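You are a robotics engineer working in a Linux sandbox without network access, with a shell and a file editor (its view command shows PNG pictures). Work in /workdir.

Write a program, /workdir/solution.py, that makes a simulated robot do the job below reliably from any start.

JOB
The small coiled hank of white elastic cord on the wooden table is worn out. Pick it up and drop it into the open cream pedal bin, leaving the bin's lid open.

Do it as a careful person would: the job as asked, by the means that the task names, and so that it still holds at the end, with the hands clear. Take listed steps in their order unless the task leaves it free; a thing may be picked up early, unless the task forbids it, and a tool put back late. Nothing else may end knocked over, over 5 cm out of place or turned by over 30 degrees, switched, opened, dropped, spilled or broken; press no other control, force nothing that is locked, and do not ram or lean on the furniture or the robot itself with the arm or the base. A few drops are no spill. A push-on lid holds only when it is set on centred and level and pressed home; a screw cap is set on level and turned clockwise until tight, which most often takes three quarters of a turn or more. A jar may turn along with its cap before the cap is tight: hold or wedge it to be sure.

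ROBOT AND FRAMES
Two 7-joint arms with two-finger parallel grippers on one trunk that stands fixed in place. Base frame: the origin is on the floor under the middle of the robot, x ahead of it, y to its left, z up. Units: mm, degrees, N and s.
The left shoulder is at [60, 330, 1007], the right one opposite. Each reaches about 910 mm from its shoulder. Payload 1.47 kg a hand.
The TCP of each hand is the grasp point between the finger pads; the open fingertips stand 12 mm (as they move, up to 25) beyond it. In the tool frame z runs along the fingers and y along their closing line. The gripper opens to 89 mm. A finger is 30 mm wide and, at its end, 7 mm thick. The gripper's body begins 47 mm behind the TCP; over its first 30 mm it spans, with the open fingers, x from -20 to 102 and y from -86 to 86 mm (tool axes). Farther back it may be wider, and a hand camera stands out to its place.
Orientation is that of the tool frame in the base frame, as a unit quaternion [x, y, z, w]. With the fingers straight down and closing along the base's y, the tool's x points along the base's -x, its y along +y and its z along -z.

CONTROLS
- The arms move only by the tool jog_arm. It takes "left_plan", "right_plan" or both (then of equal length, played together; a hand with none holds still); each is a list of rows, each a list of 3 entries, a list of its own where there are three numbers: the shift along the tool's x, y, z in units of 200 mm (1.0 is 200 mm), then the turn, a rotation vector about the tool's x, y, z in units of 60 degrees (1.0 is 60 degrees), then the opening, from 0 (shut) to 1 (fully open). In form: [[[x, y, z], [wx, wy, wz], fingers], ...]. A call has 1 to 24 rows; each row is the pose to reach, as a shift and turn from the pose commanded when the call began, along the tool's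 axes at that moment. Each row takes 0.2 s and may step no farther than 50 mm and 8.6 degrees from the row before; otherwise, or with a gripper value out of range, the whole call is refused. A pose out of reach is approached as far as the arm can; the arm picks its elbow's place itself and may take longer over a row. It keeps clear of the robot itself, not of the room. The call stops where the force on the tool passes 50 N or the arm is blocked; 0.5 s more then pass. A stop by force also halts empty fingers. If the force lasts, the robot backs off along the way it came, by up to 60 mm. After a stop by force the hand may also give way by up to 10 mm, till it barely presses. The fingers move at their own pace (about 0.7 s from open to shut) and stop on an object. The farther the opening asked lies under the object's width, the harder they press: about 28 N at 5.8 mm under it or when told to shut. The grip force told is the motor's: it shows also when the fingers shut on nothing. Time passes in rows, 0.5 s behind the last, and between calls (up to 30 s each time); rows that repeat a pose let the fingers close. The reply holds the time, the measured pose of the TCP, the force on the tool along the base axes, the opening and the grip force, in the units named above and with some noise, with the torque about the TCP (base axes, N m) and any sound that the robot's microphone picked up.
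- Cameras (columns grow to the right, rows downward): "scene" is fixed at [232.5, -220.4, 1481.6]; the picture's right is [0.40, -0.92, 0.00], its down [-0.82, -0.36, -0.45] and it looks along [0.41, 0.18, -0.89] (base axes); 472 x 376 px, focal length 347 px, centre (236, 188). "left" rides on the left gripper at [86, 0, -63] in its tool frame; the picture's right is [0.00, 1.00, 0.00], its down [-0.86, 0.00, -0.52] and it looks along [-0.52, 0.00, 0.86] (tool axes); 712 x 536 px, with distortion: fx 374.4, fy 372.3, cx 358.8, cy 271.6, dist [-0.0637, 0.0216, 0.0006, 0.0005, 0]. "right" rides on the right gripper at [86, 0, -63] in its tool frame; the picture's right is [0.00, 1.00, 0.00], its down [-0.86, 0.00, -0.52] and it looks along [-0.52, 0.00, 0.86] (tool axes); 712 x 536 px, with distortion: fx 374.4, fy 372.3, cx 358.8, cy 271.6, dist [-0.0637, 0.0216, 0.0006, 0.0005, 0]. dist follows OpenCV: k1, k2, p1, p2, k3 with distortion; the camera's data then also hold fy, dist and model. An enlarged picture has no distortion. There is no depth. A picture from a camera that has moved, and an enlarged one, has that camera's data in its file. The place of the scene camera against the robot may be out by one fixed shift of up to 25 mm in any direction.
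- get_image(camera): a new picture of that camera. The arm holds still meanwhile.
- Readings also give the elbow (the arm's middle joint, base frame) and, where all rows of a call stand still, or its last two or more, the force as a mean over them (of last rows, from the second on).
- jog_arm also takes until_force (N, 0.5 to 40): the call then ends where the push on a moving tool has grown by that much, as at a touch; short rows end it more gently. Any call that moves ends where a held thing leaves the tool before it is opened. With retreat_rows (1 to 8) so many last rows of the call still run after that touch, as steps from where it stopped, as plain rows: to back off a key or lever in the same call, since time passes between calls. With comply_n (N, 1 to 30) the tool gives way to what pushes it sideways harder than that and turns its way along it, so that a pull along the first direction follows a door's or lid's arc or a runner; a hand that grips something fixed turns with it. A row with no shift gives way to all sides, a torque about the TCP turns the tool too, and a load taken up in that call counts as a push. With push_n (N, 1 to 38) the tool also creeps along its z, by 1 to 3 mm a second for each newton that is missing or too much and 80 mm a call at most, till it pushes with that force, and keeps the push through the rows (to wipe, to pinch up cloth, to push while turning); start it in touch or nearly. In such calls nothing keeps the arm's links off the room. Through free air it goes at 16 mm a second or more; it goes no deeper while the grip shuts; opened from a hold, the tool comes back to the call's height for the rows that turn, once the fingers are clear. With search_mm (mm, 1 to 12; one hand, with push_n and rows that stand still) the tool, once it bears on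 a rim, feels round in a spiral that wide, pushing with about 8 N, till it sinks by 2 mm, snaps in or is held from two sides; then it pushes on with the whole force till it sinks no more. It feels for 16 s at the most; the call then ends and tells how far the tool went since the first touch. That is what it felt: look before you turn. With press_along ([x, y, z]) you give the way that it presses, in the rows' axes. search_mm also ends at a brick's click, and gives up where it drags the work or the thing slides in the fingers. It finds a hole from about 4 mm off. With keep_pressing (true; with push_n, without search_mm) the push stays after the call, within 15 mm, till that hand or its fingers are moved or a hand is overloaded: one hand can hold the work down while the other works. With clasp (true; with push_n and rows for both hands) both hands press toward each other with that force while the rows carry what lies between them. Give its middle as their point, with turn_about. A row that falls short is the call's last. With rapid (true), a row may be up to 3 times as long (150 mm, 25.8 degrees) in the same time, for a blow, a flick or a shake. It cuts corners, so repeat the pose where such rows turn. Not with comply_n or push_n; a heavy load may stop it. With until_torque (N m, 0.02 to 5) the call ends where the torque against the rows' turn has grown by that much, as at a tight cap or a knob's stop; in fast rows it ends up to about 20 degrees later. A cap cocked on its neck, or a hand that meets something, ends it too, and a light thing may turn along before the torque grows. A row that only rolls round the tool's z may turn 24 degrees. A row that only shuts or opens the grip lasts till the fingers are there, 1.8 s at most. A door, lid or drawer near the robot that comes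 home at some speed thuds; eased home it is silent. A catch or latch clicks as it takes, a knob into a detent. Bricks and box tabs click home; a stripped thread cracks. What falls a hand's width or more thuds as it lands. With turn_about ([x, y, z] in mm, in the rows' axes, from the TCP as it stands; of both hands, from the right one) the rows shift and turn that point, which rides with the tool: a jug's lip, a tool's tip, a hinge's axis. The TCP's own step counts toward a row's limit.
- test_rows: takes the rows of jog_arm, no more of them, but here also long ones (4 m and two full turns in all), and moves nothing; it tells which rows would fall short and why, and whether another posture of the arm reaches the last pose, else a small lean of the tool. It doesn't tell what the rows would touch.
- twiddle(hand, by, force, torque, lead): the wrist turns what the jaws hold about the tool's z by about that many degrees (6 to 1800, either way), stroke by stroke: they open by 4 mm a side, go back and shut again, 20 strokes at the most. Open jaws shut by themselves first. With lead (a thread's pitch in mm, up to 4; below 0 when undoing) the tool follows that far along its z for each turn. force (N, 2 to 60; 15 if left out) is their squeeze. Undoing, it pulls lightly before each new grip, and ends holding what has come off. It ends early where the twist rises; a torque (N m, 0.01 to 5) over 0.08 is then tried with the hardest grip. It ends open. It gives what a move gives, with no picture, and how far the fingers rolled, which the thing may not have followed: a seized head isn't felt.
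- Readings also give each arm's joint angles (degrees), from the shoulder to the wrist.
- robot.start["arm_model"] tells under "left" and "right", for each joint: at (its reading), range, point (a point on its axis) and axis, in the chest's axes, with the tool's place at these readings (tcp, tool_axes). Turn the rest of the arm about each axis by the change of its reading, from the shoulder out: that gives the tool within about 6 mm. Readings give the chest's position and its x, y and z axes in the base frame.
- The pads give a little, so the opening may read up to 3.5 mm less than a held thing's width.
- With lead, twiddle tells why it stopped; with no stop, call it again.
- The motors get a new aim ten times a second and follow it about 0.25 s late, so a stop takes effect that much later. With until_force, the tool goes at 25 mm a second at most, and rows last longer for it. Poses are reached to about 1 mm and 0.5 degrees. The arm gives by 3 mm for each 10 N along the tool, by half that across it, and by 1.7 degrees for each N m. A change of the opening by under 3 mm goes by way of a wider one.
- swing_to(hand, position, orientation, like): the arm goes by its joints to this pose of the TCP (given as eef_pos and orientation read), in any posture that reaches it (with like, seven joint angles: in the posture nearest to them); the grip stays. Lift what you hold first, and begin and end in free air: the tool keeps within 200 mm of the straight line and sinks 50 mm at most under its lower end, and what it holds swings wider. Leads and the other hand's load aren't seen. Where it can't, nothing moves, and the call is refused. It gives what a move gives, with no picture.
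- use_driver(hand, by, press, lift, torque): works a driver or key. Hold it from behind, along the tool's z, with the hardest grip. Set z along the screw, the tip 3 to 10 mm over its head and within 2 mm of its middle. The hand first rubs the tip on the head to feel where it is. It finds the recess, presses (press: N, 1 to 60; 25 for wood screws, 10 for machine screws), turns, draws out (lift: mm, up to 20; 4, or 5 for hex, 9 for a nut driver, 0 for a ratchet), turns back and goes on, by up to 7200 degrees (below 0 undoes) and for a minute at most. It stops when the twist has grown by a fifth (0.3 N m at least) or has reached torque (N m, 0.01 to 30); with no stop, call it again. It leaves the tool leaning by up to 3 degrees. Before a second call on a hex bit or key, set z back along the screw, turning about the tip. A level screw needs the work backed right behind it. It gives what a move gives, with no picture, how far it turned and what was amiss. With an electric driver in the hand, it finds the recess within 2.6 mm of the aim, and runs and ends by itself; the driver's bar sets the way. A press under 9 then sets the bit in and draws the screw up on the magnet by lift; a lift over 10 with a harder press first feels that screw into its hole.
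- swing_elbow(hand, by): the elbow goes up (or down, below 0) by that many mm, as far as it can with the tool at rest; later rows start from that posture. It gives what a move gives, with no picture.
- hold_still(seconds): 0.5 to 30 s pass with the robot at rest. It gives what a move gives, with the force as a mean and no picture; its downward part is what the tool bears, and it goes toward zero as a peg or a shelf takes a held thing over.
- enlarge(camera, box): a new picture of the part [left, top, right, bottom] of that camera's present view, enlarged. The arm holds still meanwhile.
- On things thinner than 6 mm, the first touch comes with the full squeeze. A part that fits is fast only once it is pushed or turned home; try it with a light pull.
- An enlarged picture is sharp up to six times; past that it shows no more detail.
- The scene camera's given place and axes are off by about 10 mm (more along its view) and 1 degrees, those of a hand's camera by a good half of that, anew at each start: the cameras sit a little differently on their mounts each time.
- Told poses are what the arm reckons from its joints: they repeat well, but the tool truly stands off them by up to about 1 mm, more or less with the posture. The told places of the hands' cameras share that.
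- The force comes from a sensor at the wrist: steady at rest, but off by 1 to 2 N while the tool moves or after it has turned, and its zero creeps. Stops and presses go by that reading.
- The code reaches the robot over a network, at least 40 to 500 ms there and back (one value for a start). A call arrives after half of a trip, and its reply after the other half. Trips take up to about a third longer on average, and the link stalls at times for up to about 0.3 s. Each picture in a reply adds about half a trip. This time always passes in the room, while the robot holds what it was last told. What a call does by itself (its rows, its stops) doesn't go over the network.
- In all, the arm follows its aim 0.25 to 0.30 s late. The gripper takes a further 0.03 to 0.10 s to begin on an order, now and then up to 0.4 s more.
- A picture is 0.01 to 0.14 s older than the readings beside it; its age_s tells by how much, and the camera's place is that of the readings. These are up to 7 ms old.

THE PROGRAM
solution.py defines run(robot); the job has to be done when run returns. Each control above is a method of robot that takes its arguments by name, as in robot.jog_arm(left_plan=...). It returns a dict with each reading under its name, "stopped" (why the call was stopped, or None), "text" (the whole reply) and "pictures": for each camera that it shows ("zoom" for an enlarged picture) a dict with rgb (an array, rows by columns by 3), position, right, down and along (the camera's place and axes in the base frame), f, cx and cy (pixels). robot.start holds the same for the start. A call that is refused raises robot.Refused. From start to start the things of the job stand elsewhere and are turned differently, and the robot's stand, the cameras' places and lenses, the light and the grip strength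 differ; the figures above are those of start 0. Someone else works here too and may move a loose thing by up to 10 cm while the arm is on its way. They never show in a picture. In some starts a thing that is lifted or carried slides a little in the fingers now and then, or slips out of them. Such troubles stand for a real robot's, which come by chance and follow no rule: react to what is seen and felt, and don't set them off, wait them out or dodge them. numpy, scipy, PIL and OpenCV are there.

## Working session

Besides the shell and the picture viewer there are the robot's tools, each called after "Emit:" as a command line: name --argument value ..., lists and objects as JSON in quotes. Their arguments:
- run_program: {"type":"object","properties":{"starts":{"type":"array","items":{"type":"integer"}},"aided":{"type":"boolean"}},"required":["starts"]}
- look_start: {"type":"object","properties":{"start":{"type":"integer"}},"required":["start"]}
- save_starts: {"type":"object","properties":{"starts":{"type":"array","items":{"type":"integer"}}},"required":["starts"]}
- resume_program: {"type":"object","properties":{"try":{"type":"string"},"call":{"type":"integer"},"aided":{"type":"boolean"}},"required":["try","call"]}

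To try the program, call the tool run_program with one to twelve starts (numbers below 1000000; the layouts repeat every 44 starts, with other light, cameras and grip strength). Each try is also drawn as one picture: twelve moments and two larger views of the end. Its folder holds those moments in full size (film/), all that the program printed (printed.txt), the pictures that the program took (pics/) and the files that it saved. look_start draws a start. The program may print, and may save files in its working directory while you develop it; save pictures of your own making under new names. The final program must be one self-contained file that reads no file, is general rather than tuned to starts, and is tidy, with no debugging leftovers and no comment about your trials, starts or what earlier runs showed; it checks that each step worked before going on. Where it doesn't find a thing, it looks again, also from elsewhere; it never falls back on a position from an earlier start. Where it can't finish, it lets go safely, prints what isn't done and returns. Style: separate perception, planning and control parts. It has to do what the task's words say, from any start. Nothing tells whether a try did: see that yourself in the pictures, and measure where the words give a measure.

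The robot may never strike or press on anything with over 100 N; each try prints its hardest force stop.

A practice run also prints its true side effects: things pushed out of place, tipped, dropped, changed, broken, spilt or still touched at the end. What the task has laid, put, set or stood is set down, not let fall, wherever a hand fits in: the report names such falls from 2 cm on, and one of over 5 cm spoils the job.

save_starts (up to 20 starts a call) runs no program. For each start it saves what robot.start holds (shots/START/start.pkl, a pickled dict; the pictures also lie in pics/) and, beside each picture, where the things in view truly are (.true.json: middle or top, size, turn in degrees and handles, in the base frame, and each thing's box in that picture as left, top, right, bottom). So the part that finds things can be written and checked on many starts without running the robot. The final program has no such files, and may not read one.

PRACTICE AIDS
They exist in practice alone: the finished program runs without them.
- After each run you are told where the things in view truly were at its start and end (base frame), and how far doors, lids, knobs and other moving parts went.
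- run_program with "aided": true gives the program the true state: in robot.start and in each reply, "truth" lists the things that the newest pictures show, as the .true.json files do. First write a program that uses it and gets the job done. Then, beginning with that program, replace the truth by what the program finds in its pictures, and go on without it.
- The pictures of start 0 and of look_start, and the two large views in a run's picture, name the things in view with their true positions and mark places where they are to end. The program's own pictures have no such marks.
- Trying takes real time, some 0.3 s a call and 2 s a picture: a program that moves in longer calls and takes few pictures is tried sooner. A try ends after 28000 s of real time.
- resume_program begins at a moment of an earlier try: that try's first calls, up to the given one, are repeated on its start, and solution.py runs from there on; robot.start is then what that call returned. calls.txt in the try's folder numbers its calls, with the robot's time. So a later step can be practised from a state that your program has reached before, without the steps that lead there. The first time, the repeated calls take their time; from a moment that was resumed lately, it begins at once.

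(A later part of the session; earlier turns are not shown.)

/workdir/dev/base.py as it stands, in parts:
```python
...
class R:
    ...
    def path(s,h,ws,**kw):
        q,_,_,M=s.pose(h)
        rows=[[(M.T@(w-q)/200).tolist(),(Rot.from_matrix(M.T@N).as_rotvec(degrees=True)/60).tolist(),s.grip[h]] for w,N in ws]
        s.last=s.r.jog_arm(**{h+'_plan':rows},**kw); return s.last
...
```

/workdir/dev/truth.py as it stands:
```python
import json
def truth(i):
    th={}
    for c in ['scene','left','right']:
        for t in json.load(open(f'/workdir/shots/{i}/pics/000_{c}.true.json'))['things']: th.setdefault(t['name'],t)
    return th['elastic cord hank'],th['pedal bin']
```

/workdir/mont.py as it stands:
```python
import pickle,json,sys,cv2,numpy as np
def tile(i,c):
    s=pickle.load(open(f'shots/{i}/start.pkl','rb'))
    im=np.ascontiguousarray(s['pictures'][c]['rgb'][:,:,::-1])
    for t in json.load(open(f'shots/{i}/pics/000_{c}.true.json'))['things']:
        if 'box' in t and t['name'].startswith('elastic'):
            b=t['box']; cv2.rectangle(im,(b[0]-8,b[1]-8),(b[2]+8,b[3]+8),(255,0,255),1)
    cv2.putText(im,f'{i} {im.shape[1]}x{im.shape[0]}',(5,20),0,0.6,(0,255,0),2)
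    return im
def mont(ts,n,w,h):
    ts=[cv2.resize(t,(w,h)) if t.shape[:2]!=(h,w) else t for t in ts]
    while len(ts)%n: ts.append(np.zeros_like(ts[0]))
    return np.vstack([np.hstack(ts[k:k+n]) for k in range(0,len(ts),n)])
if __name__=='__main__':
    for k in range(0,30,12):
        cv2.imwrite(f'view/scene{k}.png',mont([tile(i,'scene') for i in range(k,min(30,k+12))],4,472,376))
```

Emit:
run_program --starts '[0,1,3,4,6,7,8,12,13,15,16,18]' --aided true

```text
start 0: the program ran to its end; ended at 29 s after 21 calls; force stops 0; side effects: none; picture: runs/025_start0/film.png
truly, at the start (base frame, mm): elastic cord hank middle [692.0, 70.0, 753.0], turned -63.0 degrees; pedal bin middle [522.0, -218.0, 172.0], turned -109.0 degrees; sponge middle [911.0, -515.0, 816.0]
truly, at the end (base frame, mm): elastic cord hank middle [692.0, 70.0, 753.0], turned -63.0 degrees; pedal bin middle [522.0, -218.0, 172.0], turned -109.0 degrees; cotton square middle [996.0, -100.0, 763.0], its own corners [[994.0, 46.0, 764.0], [857.0, -90.0, 763.0], [994.0, -231.0, 763.0], [1132.0, -96.0, 763.0]], 100% lying open; wool pressing mat middle [1003.0, -100.0, 756.0], turned -135.0 degrees

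start 1: the program ran to its end; ended at 24 s after 21 calls; force stops 0; side effects: none; picture: runs/025_start1/film.png
truly, at the start (base frame, mm): elastic cord hank middle [675.0, 309.0, 753.0], turned -128.0 degrees; pedal bin middle [340.0, -431.0, 172.0], turned 28.0 degrees; cotton square middle [775.0, 34.0, 763.0], its own corners [[671.0, 135.0, 764.0], [669.0, -58.0, 763.0], [866.0, -61.0, 763.0], [868.0, 132.0, 763.0]], 100% lying open; wool pressing mat middle [780.0, 38.0, 756.0], turned -90.0 degrees; stiff felt square middle [815.0, 225.0, 751.0], turned -96.0 degrees; die press lever middle [856.0, 330.0, 881.0], turned to -0.0 degrees (shut 0.0, open 36.0); stiff felt square middle [883.0, 225.0, 751.0], turned -87.0 degrees; stiff felt square middle [951.0, 225.0, 751.0], turned -78.0 degrees; tailor's chalk middle [711.0, 532.0, 753.0], turned -70.0 degrees
truly, at the end (base frame, mm): elastic cord hank middle [675.0, 309.0, 753.0], turned -128.0 degrees; pedal bin middle [340.0, -431.0, 172.0], turned 28.0 degrees; stiff felt square middle [815.0, 225.0, 751.0], turned -96.0 degrees; tailor's chalk middle [711.0, 532.0, 753.0], turned -70.0 degrees; stiff felt square middle [883.0, 225.0, 751.0], turned -87.0 degrees; wool pressing mat middle [780.0, 38.0, 756.0], turned -90.0 degrees; cotton square middle [775.0, 34.0, 763.0], its own corners [[671.0, 135.0, 764.0], [669.0, -58.0, 763.0], [866.0, -61.0, 763.0], [868.0, 132.0, 763.0]], 100% lying open
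truly, parts that move: die press lever turns from 0 (shut) to 36 (open) degrees: -0 at the start, -0 to -0 on the way, -0 at the end

start 3: the program ran to its end; ended at 25 s after 21 calls; force stops 0; side effects: none; picture: runs/025_start3/film.png
truly, at the start (base frame, mm): elastic cord hank middle [464.0, 632.0, 753.0], turned -26.0 degrees; pedal bin middle [581.0, -58.0, 172.0], turned 77.0 degrees; die press lever middle [584.0, 768.0, 881.0], turned to -0.0 degrees (shut 0.0, open 36.0)
truly, at the end (base frame, mm): elastic cord hank middle [464.0, 632.0, 753.0], turned -26.0 degrees; pedal bin middle [581.0, -58.0, 172.0], turned 77.0 degrees; stiff felt square middle [629.0, 665.0, 751.0], turned -51.0 degrees; die press lever middle [584.0, 768.0, 881.0], turned to -0.0 degrees (shut 0.0, open 36.0); tailor's chalk middle [338.0, 808.0, 753.0], turned -25.0 degrees; stiff felt square middle [677.0, 713.0, 751.0], turned -42.0 degrees; stiff felt square middle [725.0, 761.0, 751.0], turned -33.0 degrees; wool pressing mat middle [737.0, 508.0, 756.0], turned -45.0 degrees; cotton square middle [736.0, 502.0, 763.0], its own corners [[590.0, 500.0, 764.0], [726.0, 362.0, 763.0], [868.0, 499.0, 763.0], [732.0, 637.0, 763.0]], 100% lying open
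truly, parts that move: die press lever turns from 0 (shut) to 36 (open) degrees: -0 at the start, -0 to -0 on the way, -0 at the end

start 4: the program ran to its end; ended at 27 s after 21 calls; force stops 0; side effects: none; picture: runs/025_start4/film.png
truly, at the start (base frame, mm): elastic cord hank middle [760.0, 83.0, 753.0], turned -160.0 degrees; pedal bin middle [508.0, -185.0, 172.0], turned -131.0 degrees; sponge middle [911.0, -515.0, 816.0]
truly, at the end (base frame, mm): elastic cord hank middle [760.0, 83.0, 753.0], turned -160.0 degrees; pedal bin middle [508.0, -185.0, 172.0], turned -131.0 degrees; cotton square middle [996.0, -100.0, 763.0], its own corners [[994.0, 46.0, 764.0], [857.0, -90.0, 763.0], [994.0, -231.0, 763.0], [1132.0, -96.0, 763.0]], 100% lying open; wool pressing mat middle [1003.0, -100.0, 756.0], turned -135.0 degrees

start 6: the program ran to its end; ended at 35 s after 21 calls; force stops 0; side effects: none; picture: runs/025_start6/film.png
truly, at the start (base frame, mm): elastic cord hank middle [718.0, 149.0, 753.0], turned -60.0 degrees; pedal bin middle [619.0, -290.0, 172.0], turned -144.0 degrees; sponge middle [840.0, -515.0, 816.0]; cotton square middle [926.0, -100.0, 763.0], its own corners [[924.0, 46.0, 764.0], [786.0, -90.0, 763.0], [923.0, -231.0, 763.0], [1061.0, -96.0, 763.0]], 100% lying open; wool pressing mat middle [932.0, -100.0, 756.0], turned -135.0 degrees
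truly, at the end (base frame, mm): elastic cord hank middle [718.0, 149.0, 753.0], turned -60.0 degrees; pedal bin middle [619.0, -290.0, 172.0], turned -144.0 degrees; cotton square middle [926.0, -100.0, 763.0], its own corners [[924.0, 46.0, 764.0], [786.0, -90.0, 763.0], [923.0, -231.0, 763.0], [1061.0, -96.0, 763.0]], 100% lying open; wool pressing mat middle [932.0, -100.0, 756.0], turned -135.0 degrees; stiff felt square middle [1089.0, 7.0, 751.0], turned -141.0 degrees

start 7: the program ran to its end; ended at 26 s after 17 calls; force stops 0; side effects: none; picture: runs/025_start7/film.png
truly, at the start (base frame, mm): elastic cord hank middle [790.0, 117.0, 753.0], turned 177.0 degrees; pedal bin middle [438.0, -137.0, 172.0], turned -73.0 degrees
truly, at the end (base frame, mm): elastic cord hank middle [841.0, 98.0, 753.0], turned 177.0 degrees; pedal bin middle [438.0, -137.0, 172.0], turned -73.0 degrees; wool pressing mat middle [1073.0, -29.0, 756.0], turned -135.0 degrees

start 8: the program ran to its end; ended at 32 s after 21 calls; force stops 0; side effects: none; picture: runs/025_start8/film.png
truly, at the start (base frame, mm): elastic cord hank middle [735.0, 210.0, 753.0], turned -162.0 degrees; pedal bin middle [682.0, -163.0, 172.0], turned -65.0 degrees
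truly, at the end (base frame, mm): elastic cord hank middle [735.0, 210.0, 753.0], turned -162.0 degrees; pedal bin middle [682.0, -163.0, 172.0], turned -65.0 degrees; cotton square middle [926.0, -100.0, 763.0], its own corners [[924.0, 46.0, 764.0], [786.0, -90.0, 763.0], [923.0, -231.0, 763.0], [1061.0, -96.0, 763.0]], 100% lying open; wool pressing mat middle [932.0, -100.0, 756.0], turned -135.0 degrees
truly, parts that move: pedal bin lid turns from 0 (shut) to 94 (open) degrees: 94 at the start, 94 to 94 on the way, 94 at the end

start 12: the program ran to its end; ended at 28 s after 21 calls; force stops 0; side effects: none; picture: runs/025_start12/film.png
truly, at the start (base frame, mm): elastic cord hank middle [821.0, 285.0, 753.0], turned -13.0 degrees; pedal bin middle [416.0, -187.0, 172.0], turned -79.0 degrees
truly, at the end (base frame, mm): elastic cord hank middle [821.0, 285.0, 753.0], turned -13.0 degrees; pedal bin middle [416.0, -187.0, 172.0], turned -79.0 degrees; stiff felt square middle [1089.0, 7.0, 751.0], turned -141.0 degrees; cotton square middle [926.0, -100.0, 763.0], its own corners [[924.0, 46.0, 764.0], [786.0, -90.0, 763.0], [923.0, -231.0, 763.0], [1061.0, -96.0, 763.0]], 100% lying open; wool pressing mat middle [932.0, -100.0, 756.0], turned -135.0 degrees; tailor's chalk middle [1232.0, 298.0, 753.0], turned -115.0 degrees; die press lever middle [1192.0, 52.0, 881.0], turned to -0.0 degrees (shut 0.0, open 36.0)
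truly, parts that move: die press lever turns from 0 (shut) to 36 (open) degrees: -0 at the start, -0 to -0 on the way, -0 at the end

start 13: the program ran to its end; ended at 27 s after 21 calls; force stops 0; side effects: none; picture: runs/025_start13/film.png
truly, at the start (base frame, mm): elastic cord hank middle [759.0, 61.0, 753.0], turned 98.0 degrees; pedal bin middle [729.0, -303.0, 172.0], turned 151.0 degrees
truly, at the end (base frame, mm): elastic cord hank middle [759.0, 61.0, 753.0], turned 98.0 degrees; pedal bin middle [729.0, -303.0, 172.0], turned 151.0 degrees; cotton square middle [926.0, -170.0, 763.0], its own corners [[924.0, -25.0, 764.0], [786.0, -160.0, 763.0], [923.0, -302.0, 763.0], [1061.0, -166.0, 763.0]], 100% lying open; wool pressing mat middle [932.0, -171.0, 756.0], turned -135.0 degrees; stiff felt square middle [1089.0, -63.0, 751.0], turned -141.0 degrees; stiff felt square middle [1137.0, -112.0, 751.0], turned -132.0 degrees

start 15: the program ran to its end; ended at 28 s after 21 calls; force stops 0; side effects: none; picture: runs/025_start15/film.png
truly, at the start (base frame, mm): elastic cord hank middle [452.0, 266.0, 753.0], turned 1.0 degrees; pedal bin middle [531.0, -401.0, 172.0], turned 128.0 degrees; cotton square middle [675.0, 34.0, 763.0], its own corners [[571.0, 136.0, 764.0], [569.0, -58.0, 763.0], [767.0, -61.0, 763.0], [768.0, 133.0, 763.0]], 100% lying open; wool pressing mat middle [680.0, 38.0, 756.0], turned -90.0 degrees; stiff felt square middle [715.0, 225.0, 751.0], turned -96.0 degrees; die press lever middle [756.0, 330.0, 881.0], turned to -0.0 degrees (shut 0.0, open 36.0); stiff felt square middle [783.0, 225.0, 751.0], turned -87.0 degrees
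truly, at the end (base frame, mm): elastic cord hank middle [428.0, 219.0, 753.0], turned 9.0 degrees; pedal bin middle [531.0, -401.0, 172.0], turned 128.0 degrees; stiff felt square middle [715.0, 225.0, 751.0], turned -96.0 degrees; cotton square middle [675.0, 34.0, 763.0], its own corners [[571.0, 136.0, 764.0], [569.0, -58.0, 763.0], [767.0, -61.0, 763.0], [768.0, 133.0, 763.0]], 100% lying open; wool pressing mat middle [680.0, 38.0, 756.0], turned -90.0 degrees
truly, parts that move: die press lever turns from 0 (shut) to 36 (open) degrees: -0 at the start, -0 to -0 on the way, -0 at the end

start 16: the program ran to its end; ended at 28 s after 21 calls; force stops 0; side effects: none; picture: runs/025_start16/film.png
truly, at the start (base frame, mm): elastic cord hank middle [909.0, 168.0, 753.0], turned -164.0 degrees; pedal bin middle [606.0, -255.0, 172.0], turned -69.0 degrees
truly, at the end (base frame, mm): elastic cord hank middle [909.0, 168.0, 753.0], turned -164.0 degrees; pedal bin middle [606.0, -255.0, 172.0], turned -69.0 degrees; stiff felt square middle [1124.0, -28.0, 751.0], turned -141.0 degrees; cotton square middle [961.0, -135.0, 763.0], its own corners [[959.0, 11.0, 764.0], [822.0, -125.0, 763.0], [958.0, -267.0, 763.0], [1097.0, -131.0, 763.0]], 100% lying open; wool pressing mat middle [967.0, -136.0, 756.0], turned -135.0 degrees; stiff felt square middle [1172.0, -76.0, 751.0], turned -132.0 degrees

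start 18: the program ran to its end; ended at 26 s after 21 calls; force stops 0; side effects: none; picture: runs/025_start18/film.png
truly, at the start (base frame, mm): elastic cord hank middle [791.0, 227.0, 753.0], turned 121.0 degrees; pedal bin middle [397.0, 86.0, 172.0], turned 10.0 degrees
truly, at the end (base frame, mm): elastic cord hank middle [791.0, 227.0, 753.0], turned 121.0 degrees; pedal bin middle [397.0, 86.0, 172.0], turned 10.0 degrees; cotton square middle [961.0, -64.0, 763.0], its own corners [[959.0, 81.0, 764.0], [822.0, -54.0, 763.0], [958.0, -196.0, 763.0], [1097.0, -60.0, 763.0]], 100% lying open; wool pressing mat middle [967.0, -65.0, 756.0], turned -135.0 degrees; stiff felt square middle [1124.0, 43.0, 751.0], turned -141.0 degrees
```

```bash
cd /workdir; cat > dev/ld.py <<'E'
import pickle,glob,numpy as np,cv2,sys
sys.path.insert(0,'/workdir'); sys.path.insert(0,'/workdir/dev')
from mont import mont
from truth import truth
np.set_printoptions(precision=1,suppress=True,linewidth=200)
def load(run):
    out={}
    for tag,c,rep,last in pickle.load(open(run+'/log.pkl','rb')):
        out[tag]=dict(pic=rep['pictures'][c],last=last,truth={t['name']:t for t in rep.get('truth',[])})
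    return out
def runs(*ns):
    return sorted(((int(r.split('start')[1]),r) for n in ns for r in glob.glob(f'/workdir/runs/{n:03d}_start*')))
def save(name,ts,n,w,h): cv2.imwrite(f'/workdir/view/{name}.png',mont([np.ascontiguousarray(t[:,:,::-1]) for t in ts],n,w,h))
def label(im,s):
    im=np.ascontiguousarray(im).copy(); cv2.putText(im,str(s),(4,18),0,.55,(0,255,0),2); return im
E
python - <<'E'
import sys; sys.path.insert(0,'dev')
from ld import *
ts=[]
for i,r in runs(25):
    if i not in (1,13,16): continue
    D=load(r)
    for k in ['szoom','binA','hankA','hzoom','pre','touch']: ts.append(label(D[k]['pic']['rgb'],f"{i} {k} {D[k]['pic']['rgb'].shape}"))
save('a',[ts[j*6+k] for k in range(6) for j in range(3)][:9],3,600,450)
save('b',[ts[j*6+k] for k in range(6) for j in range(3)][9:],3,600,450)
print({k:v for k,v in D['hzoom']['pic'].items() if k!='rgb'})
E
```

```text
{'position': array([ 817.9,  214.9, 1198.5]), 'right': array([-0.2, -1. , -0. ]), 'down': array([-1. ,  0.2, -0. ]), 'along': array([ 0.,  0., -1.]), 'f': 2217.9, 'cx': 214.1, 'cy': 756.6, 'age_s': 0.047}
```

View /workdir/view/a.png

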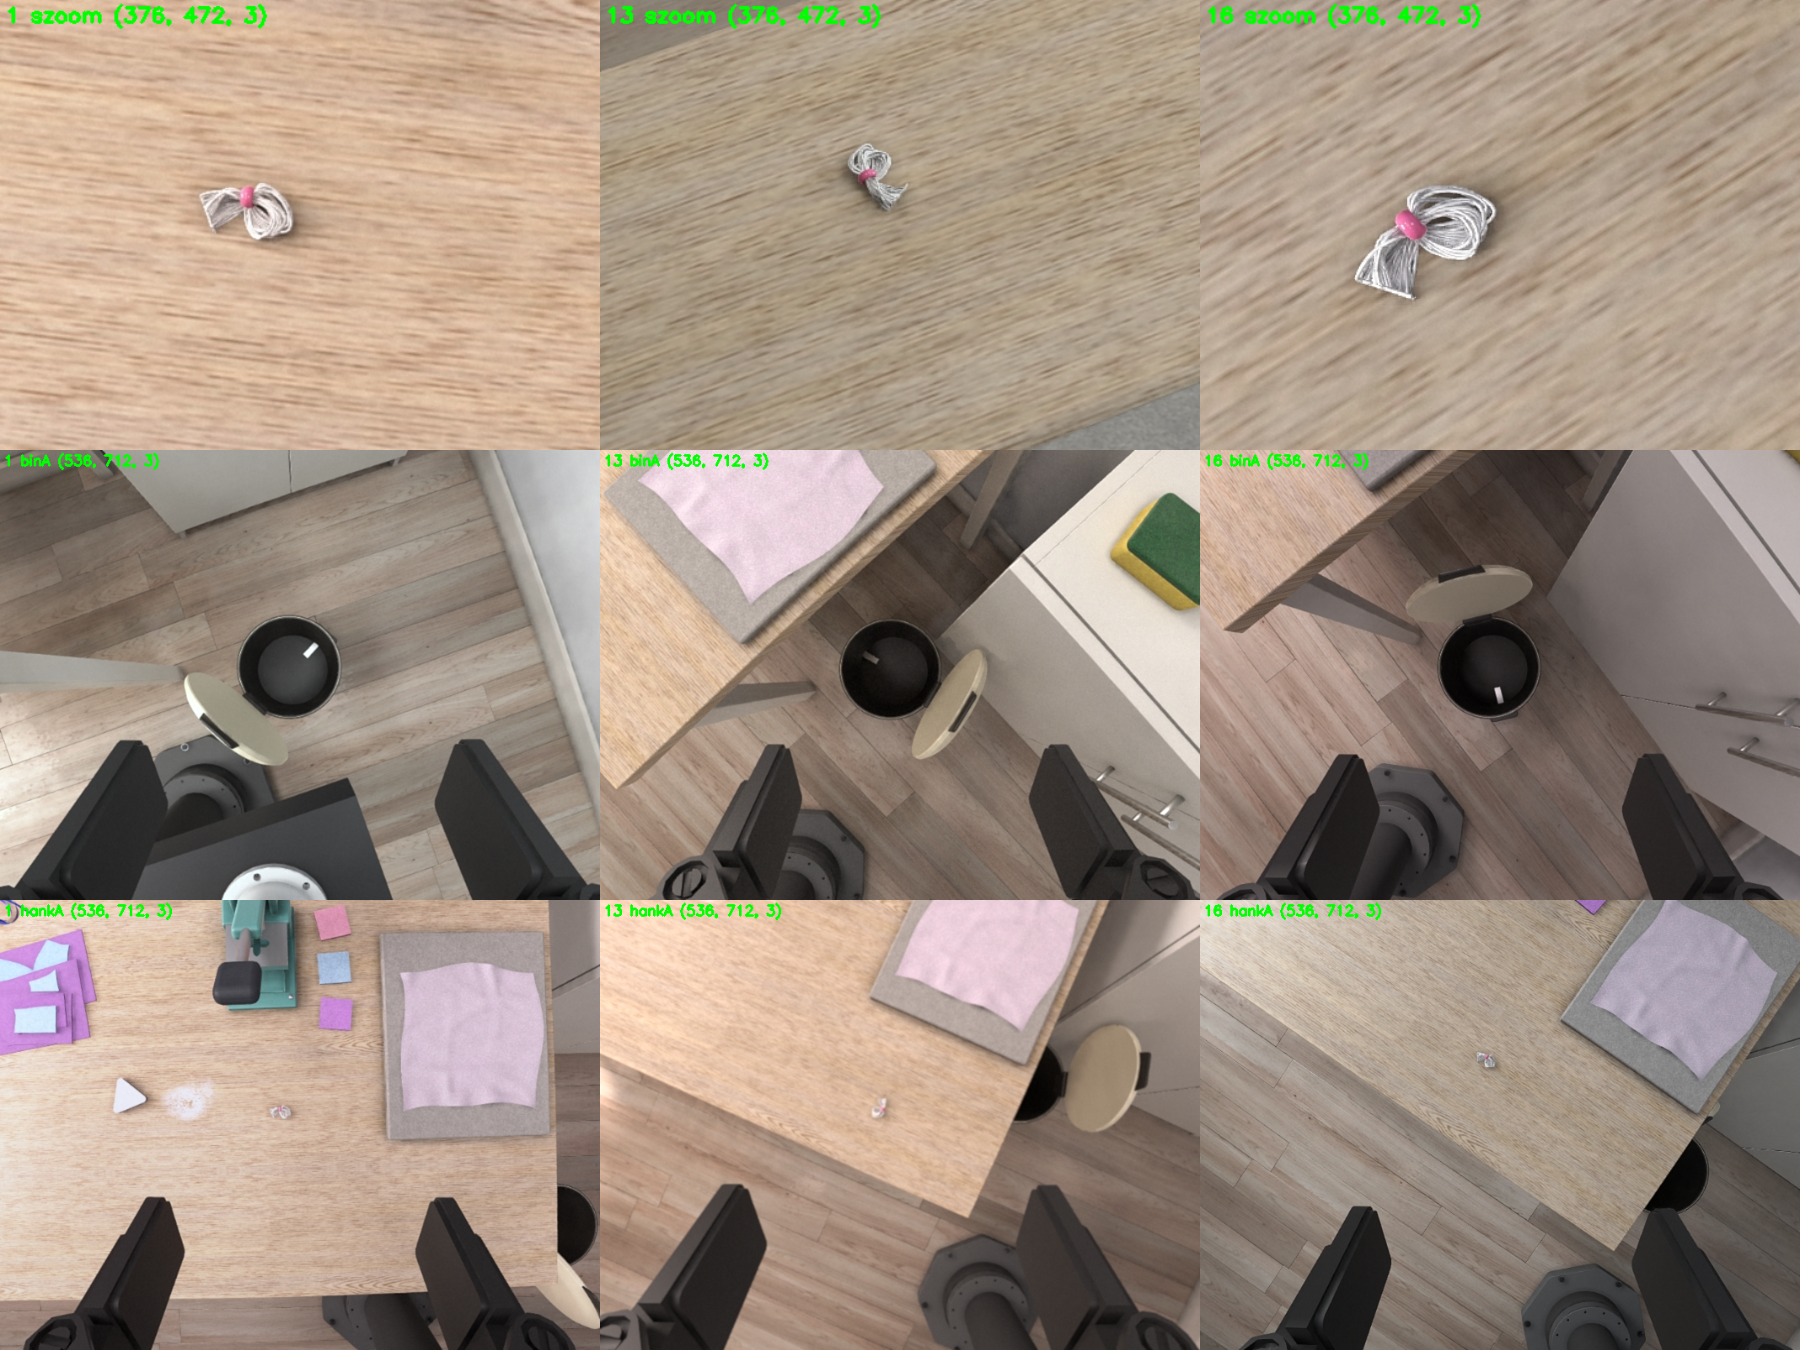

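View /workdir/view/b.png

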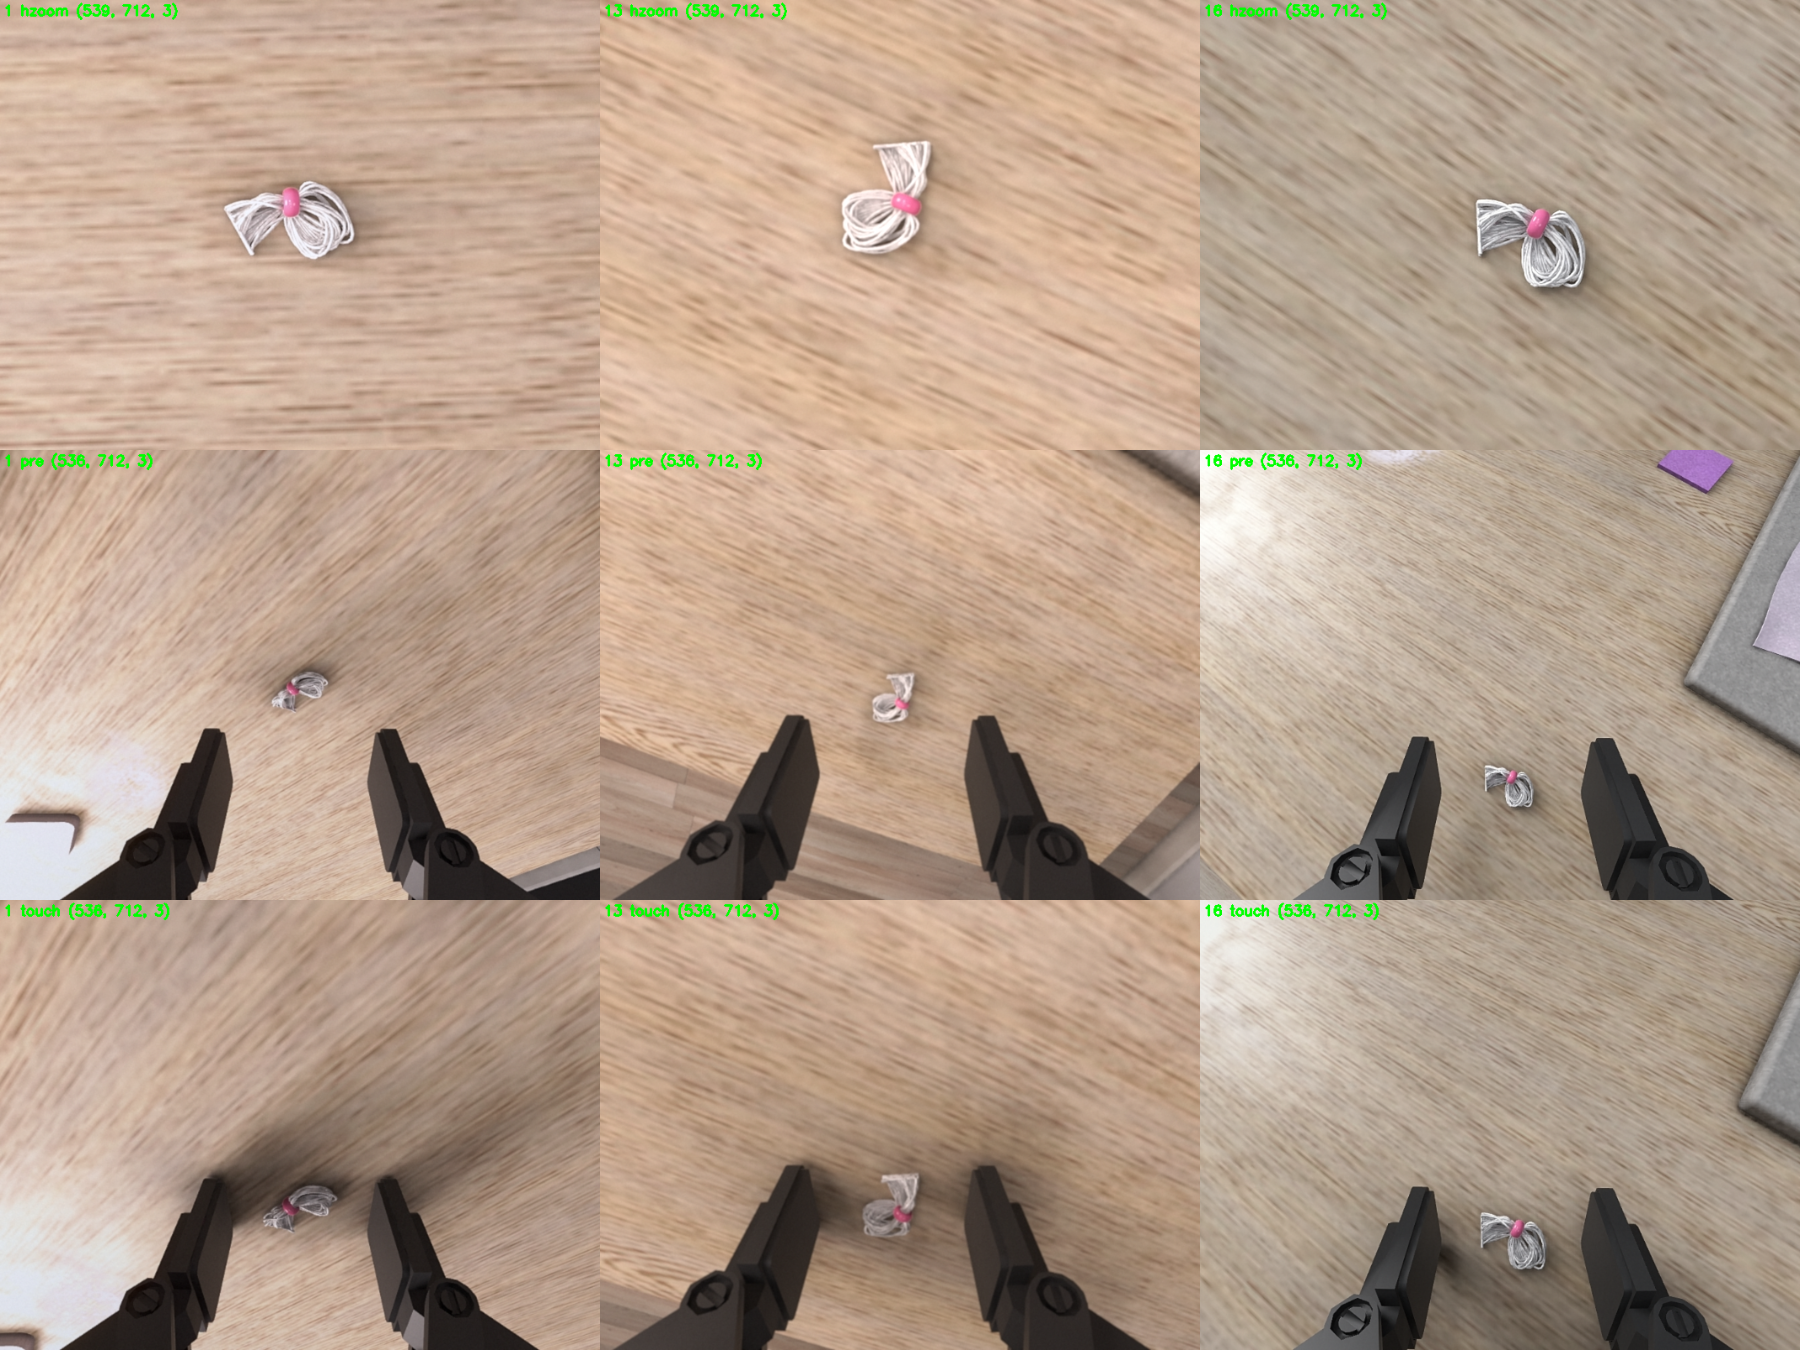

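```bash
cd /workdir; mkdir -p src; cat > src/a_view.py <<'E'
class View:
    """A picture with its camera; `shift` corrects the camera's place, in the picture's axes."""

    def __init__(self, picture, shift=(0.0, 0.0, 0.0)):
        self.rgb = np.ascontiguousarray(picture["rgb"])
        self.axes = np.array([picture["right"], picture["down"], picture["along"]], float)
        self.origin = np.array(picture["position"], float) + np.asarray(shift) @ self.axes
        self.focal = np.array([picture["f"], picture.get("fy", picture["f"])], float)
        self.centre = np.array([picture["cx"], picture["cy"]], float)
        self.dist = np.array(picture.get("dist", np.zeros(5)), float)
        self.size = np.array(self.rgb.shape[1::-1])

    def project(self, points):
        """Pixels of base-frame points, far outside the picture for those behind or beside the lens."""
        local = (np.asarray(points, float) - self.origin) @ self.axes.T
        depth = np.maximum(local[..., 2], 1e-6)
        x, y = local[..., 0] / depth, local[..., 1] / depth
        r2 = x * x + y * y
        k1, k2, p1, p2, k3 = self.dist
        gain = 1 + r2 * (k1 + r2 * (k2 + r2 * k3))
        u = x * gain + 2 * p1 * x * y + p2 * (r2 + 2 * x * x)
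        v = y * gain + 2 * p2 * x * y + p1 * (r2 + 2 * y * y)
        pixels = np.stack([u, v], -1) * self.focal + self.centre
        return np.where((r2 < 4)[..., None], pixels, -1e4)

    def sees(self, points, border=0):
        pixels = self.project(points)
        return np.all((pixels >= border) & (pixels <= self.size - 1 - border), axis=-1)

    def colours(self, points):
        """Colours at a two-dimensional array of base-frame points."""
        return cv2.remap(self.rgb, self.project(points).astype(np.float32), None, cv2.INTER_LINEAR,
                         borderMode=cv2.BORDER_REPLICATE).astype(np.float32)

    def rays(self, pixels):
        matrix = np.array([[self.focal[0], 0, self.centre[0]], [0, self.focal[1], self.centre[1]], [0, 0, 1]])
        flat = cv2.undistortPoints(np.asarray(pixels, float).reshape(-1, 1, 2), matrix, self.dist)[:, 0]
        return np.c_[flat, np.ones(len(flat))] @ self.axes

    def on_level(self, pixels, z):
        rays = self.rays(pixels)
        return self.origin + rays * ((z - self.origin[2]) / np.minimum(rays[:, 2:], -1e-3))


def level_grid(centre, half, step):
    """A square of points on the level of `centre`, with x along the columns and y along the rows."""
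    offsets = np.arange(-round(half / step), round(half / step) + 1) * step
    x, y = np.meshgrid(centre[0] + offsets, centre[1] + offsets)
    return np.stack([x, y, np.full_like(x, centre[2])], -1)
E
cat > dev/t1.py <<'E'
from ld import *
exec(open('/workdir/src/a_view.py').read())
ts=[]
for i,r in runs(25):
    D=load(r); d=D['hzoom']; t=d['truth']['elastic cord hank']; v=View(d['pic']); C=np.array(t['centre'])+[0,0,.5]
    g=level_grid((0,0,0),30,.15); a=np.radians(t['yaw']); Rz=np.array([[np.cos(a),-np.sin(a),0],[np.sin(a),np.cos(a),0],[0,0,1]])
    im=v.colours(g@Rz.T+C).astype(np.uint8)
    for k in range(0,401,100): im[k,::4]=0; im[::4,k]=0
    ts.append(label(im,i))
save('a',ts,4,401,401)
E
cd dev; python t1.py
```

```text
(no output)
```

View /workdir/view/a.png

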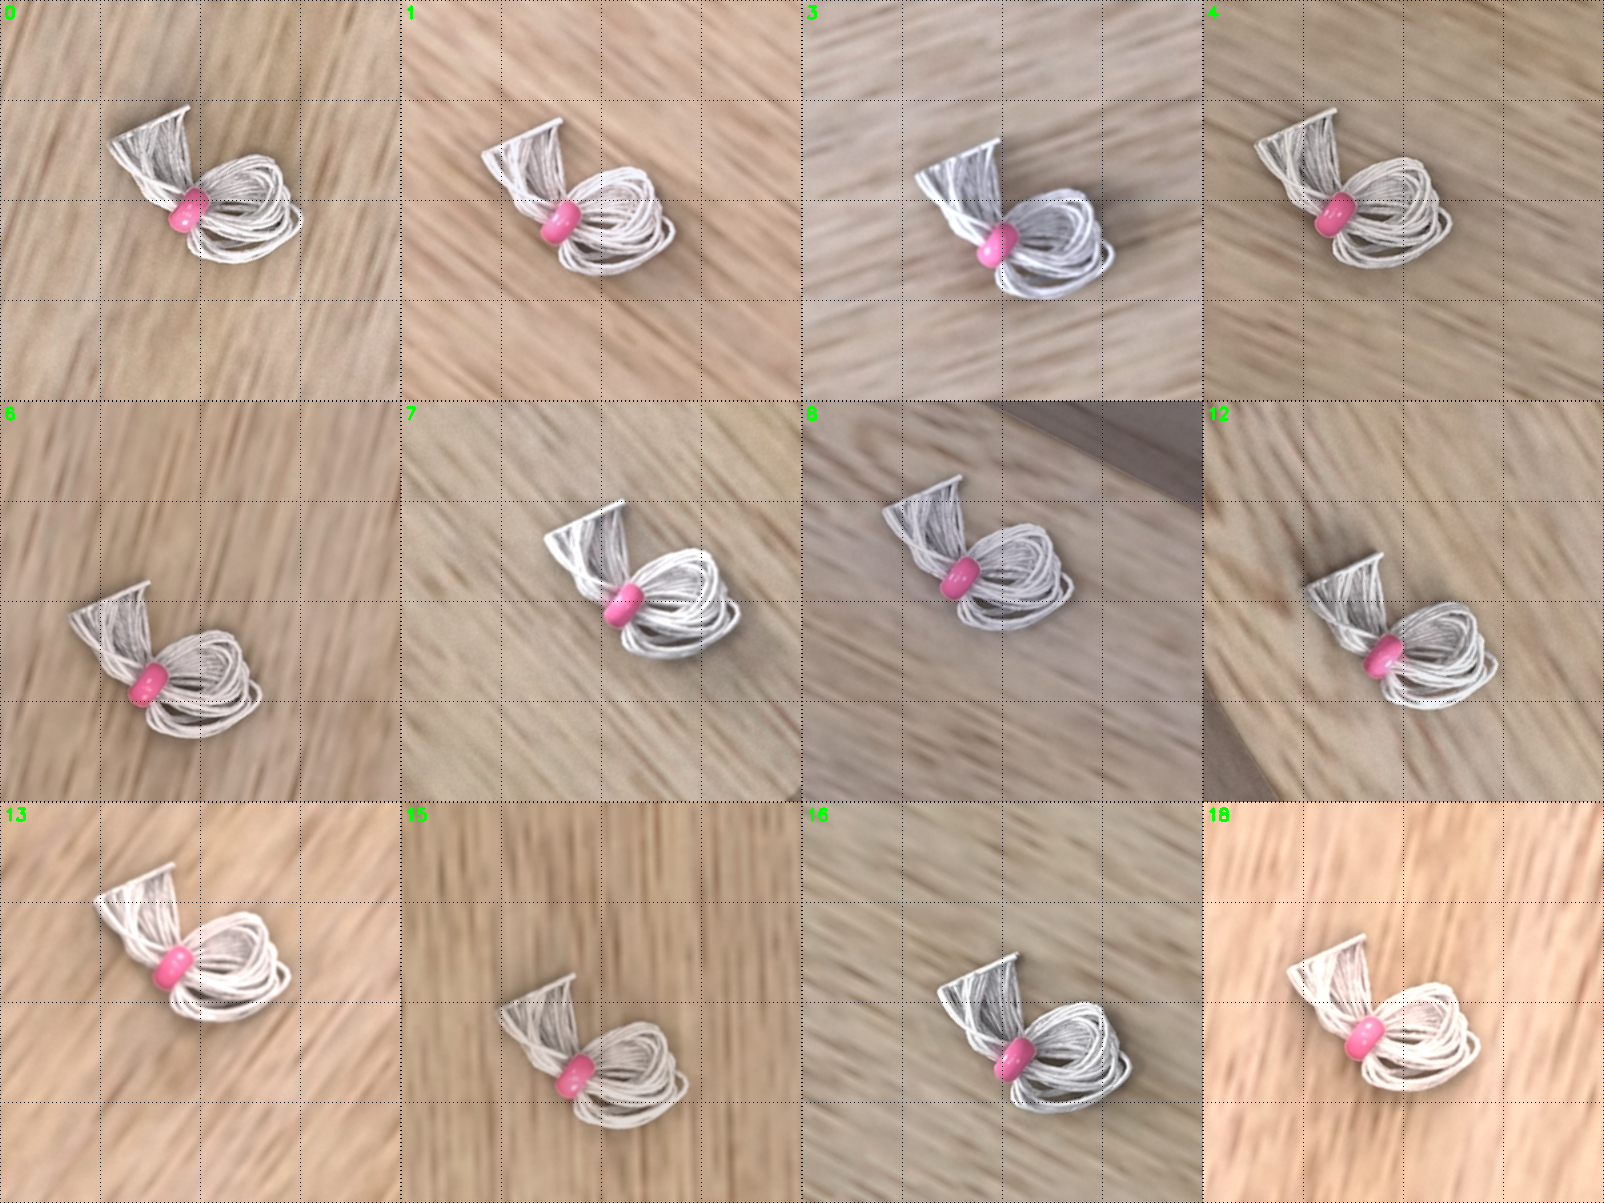

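```bash
cd /workdir; cat > src/b_stereo.py <<'E'
def stereo_points(first, second):
    """Surface points from two views of one camera that moved sideways between them."""
    base = second.origin - first.origin
    if base @ first.axes[0] < 0:
        first, second, base = second, first, -base
    length = np.linalg.norm(base)
    right = base / length
    down = np.cross(first.axes[2], right)
    down /= np.linalg.norm(down)
    axes = np.array([right, down, np.cross(right, down)])
    focal, (width, height), reach = first.focal[0], first.size, 128
    u, v = np.meshgrid(np.arange(-reach, width) - width / 2, np.arange(height) - height / 2)
    rays = np.stack([u / focal, v / focal, np.ones_like(u)], -1) @ axes
    pair = [cv2.GaussianBlur(view.colours(view.origin + rays), (0, 0), 0.8).astype(np.uint8) for view in (first, second)]
    matcher = cv2.StereoSGBM_create(0, reach, 7, P1=600, P2=5000, disp12MaxDiff=1, preFilterCap=31, uniquenessRatio=12,
                                    speckleWindowSize=250, speckleRange=1, mode=cv2.STEREO_SGBM_MODE_HH)
    disparity = matcher.compute(*pair) / 16.0
    points = first.origin + rays * (focal * length / np.maximum(disparity, 1))[..., None]
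    good = (disparity > 4) & first.sees(points, 4) & second.sees(points, 4) & (points[..., 2] > -80)
    return points, good, pair[0]
E
cat > dev/t2.py <<'E'
from ld import *
import time
exec(open('/workdir/src/a_view.py').read()); exec(open('/workdir/src/b_stereo.py').read())
ts=[]
for i,r in runs(25):
    D=load(r)
    for k in ('hank','bin'):
        t=time.time(); P,g,im=stereo_points(View(D[k+'A']['pic']),View(D[k+'B']['pic']))
        z=P[...,2]; zz=z[g&(abs(z-750)<30)]
        print(i,k,round(time.time()-t,2),round(g.mean(),2),np.percentile(zz,[5,25,50,75,95]) if len(zz) else 0,(z[g]>800).sum())
        c=cv2.applyColorMap(np.interp(z,[0,700,740,770,1000],[0,70,100,180,255]).astype(np.uint8),cv2.COLORMAP_TURBO)[:,:,::-1]*g[...,None]
        if i in map(int,sys.argv[1:]): ts+=[label(im[:,128:],i),c[:,128:]]
save('a',ts,4,480,360)
E
cd dev; python t2.py 1 3 13 18
```

```text
0 hank 0.41 0.62 [743.4 749.1 750.1 752.9 765.6] 0
0 bin 0.36 0.53 [726.2 732.7 735.3 737.  738.2] 0
1 hank 0.35 0.67 [740.9 742.6 743.5 745.  753. ] 4398
1 bin 0.36 0.59 [741.2 744.4 749.  754.1 763.9] 960
3 hank 0.35 0.65 [750.  751.6 756.  758.6 771.5] 5282
3 bin 0.36 0.65 [738.9 739.8 742.6 744.5 745.4] 0
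4 hank 0.36 0.62 [752.6 755.2 757.9 763.6 768.5] 2260
4 bin 0.36 0.55 [727.3 736.3 756.8 759.8 767. ] 0
6 hank 0.38 0.65 [750.8 753.9 756.3 759.8 766. ] 0
6 bin 0.37 0.53 [728.6 750.3 751.4 760.7 765.3] 2847
7 hank 0.37 0.64 [749.  751.6 753.6 757.2 766.5] 41
7 bin 0.36 0.51 [725.6 730.4 732.2 734.3 737.1] 1791
8 hank 0.36 0.69 [736.4 739.5 740.  746.5 751.3] 0
8 bin 0.36 0.57 [725.3 725.9 726.8 739.6 743.6] 4078
12 hank 0.36 0.68 [741.5 744.9 746.9 749.4 757. ] 0
12 bin 0.35 0.51 [727.1 728.3 730.3 735.4 739.6] 2066
13 hank 0.36 0.65 [749.7 753.4 756.3 757.9 768.2] 0
13 bin 0.37 0.56 [741.  742.1 751.6 756.5 758.9] 1791
15 hank 0.33 0.64 [738.5 744.6 748.6 752.1 753.5] 269
15 bin 0.31 0.44 [731.9 742.5 755.9 757.7 760.5] 545
16 hank 0.31 0.71 [744.8 746.5 748.1 756.1 767.9] 335
16 bin 0.32 0.51 [728.1 751.3 752.  752.5 755. ] 540
18 hank 0.33 0.68 [739.  742.4 743.6 748.1 753. ] 276
18 bin 0.32 0.6 [738.6 749.1 758.7 759.6 760.3] 0
```

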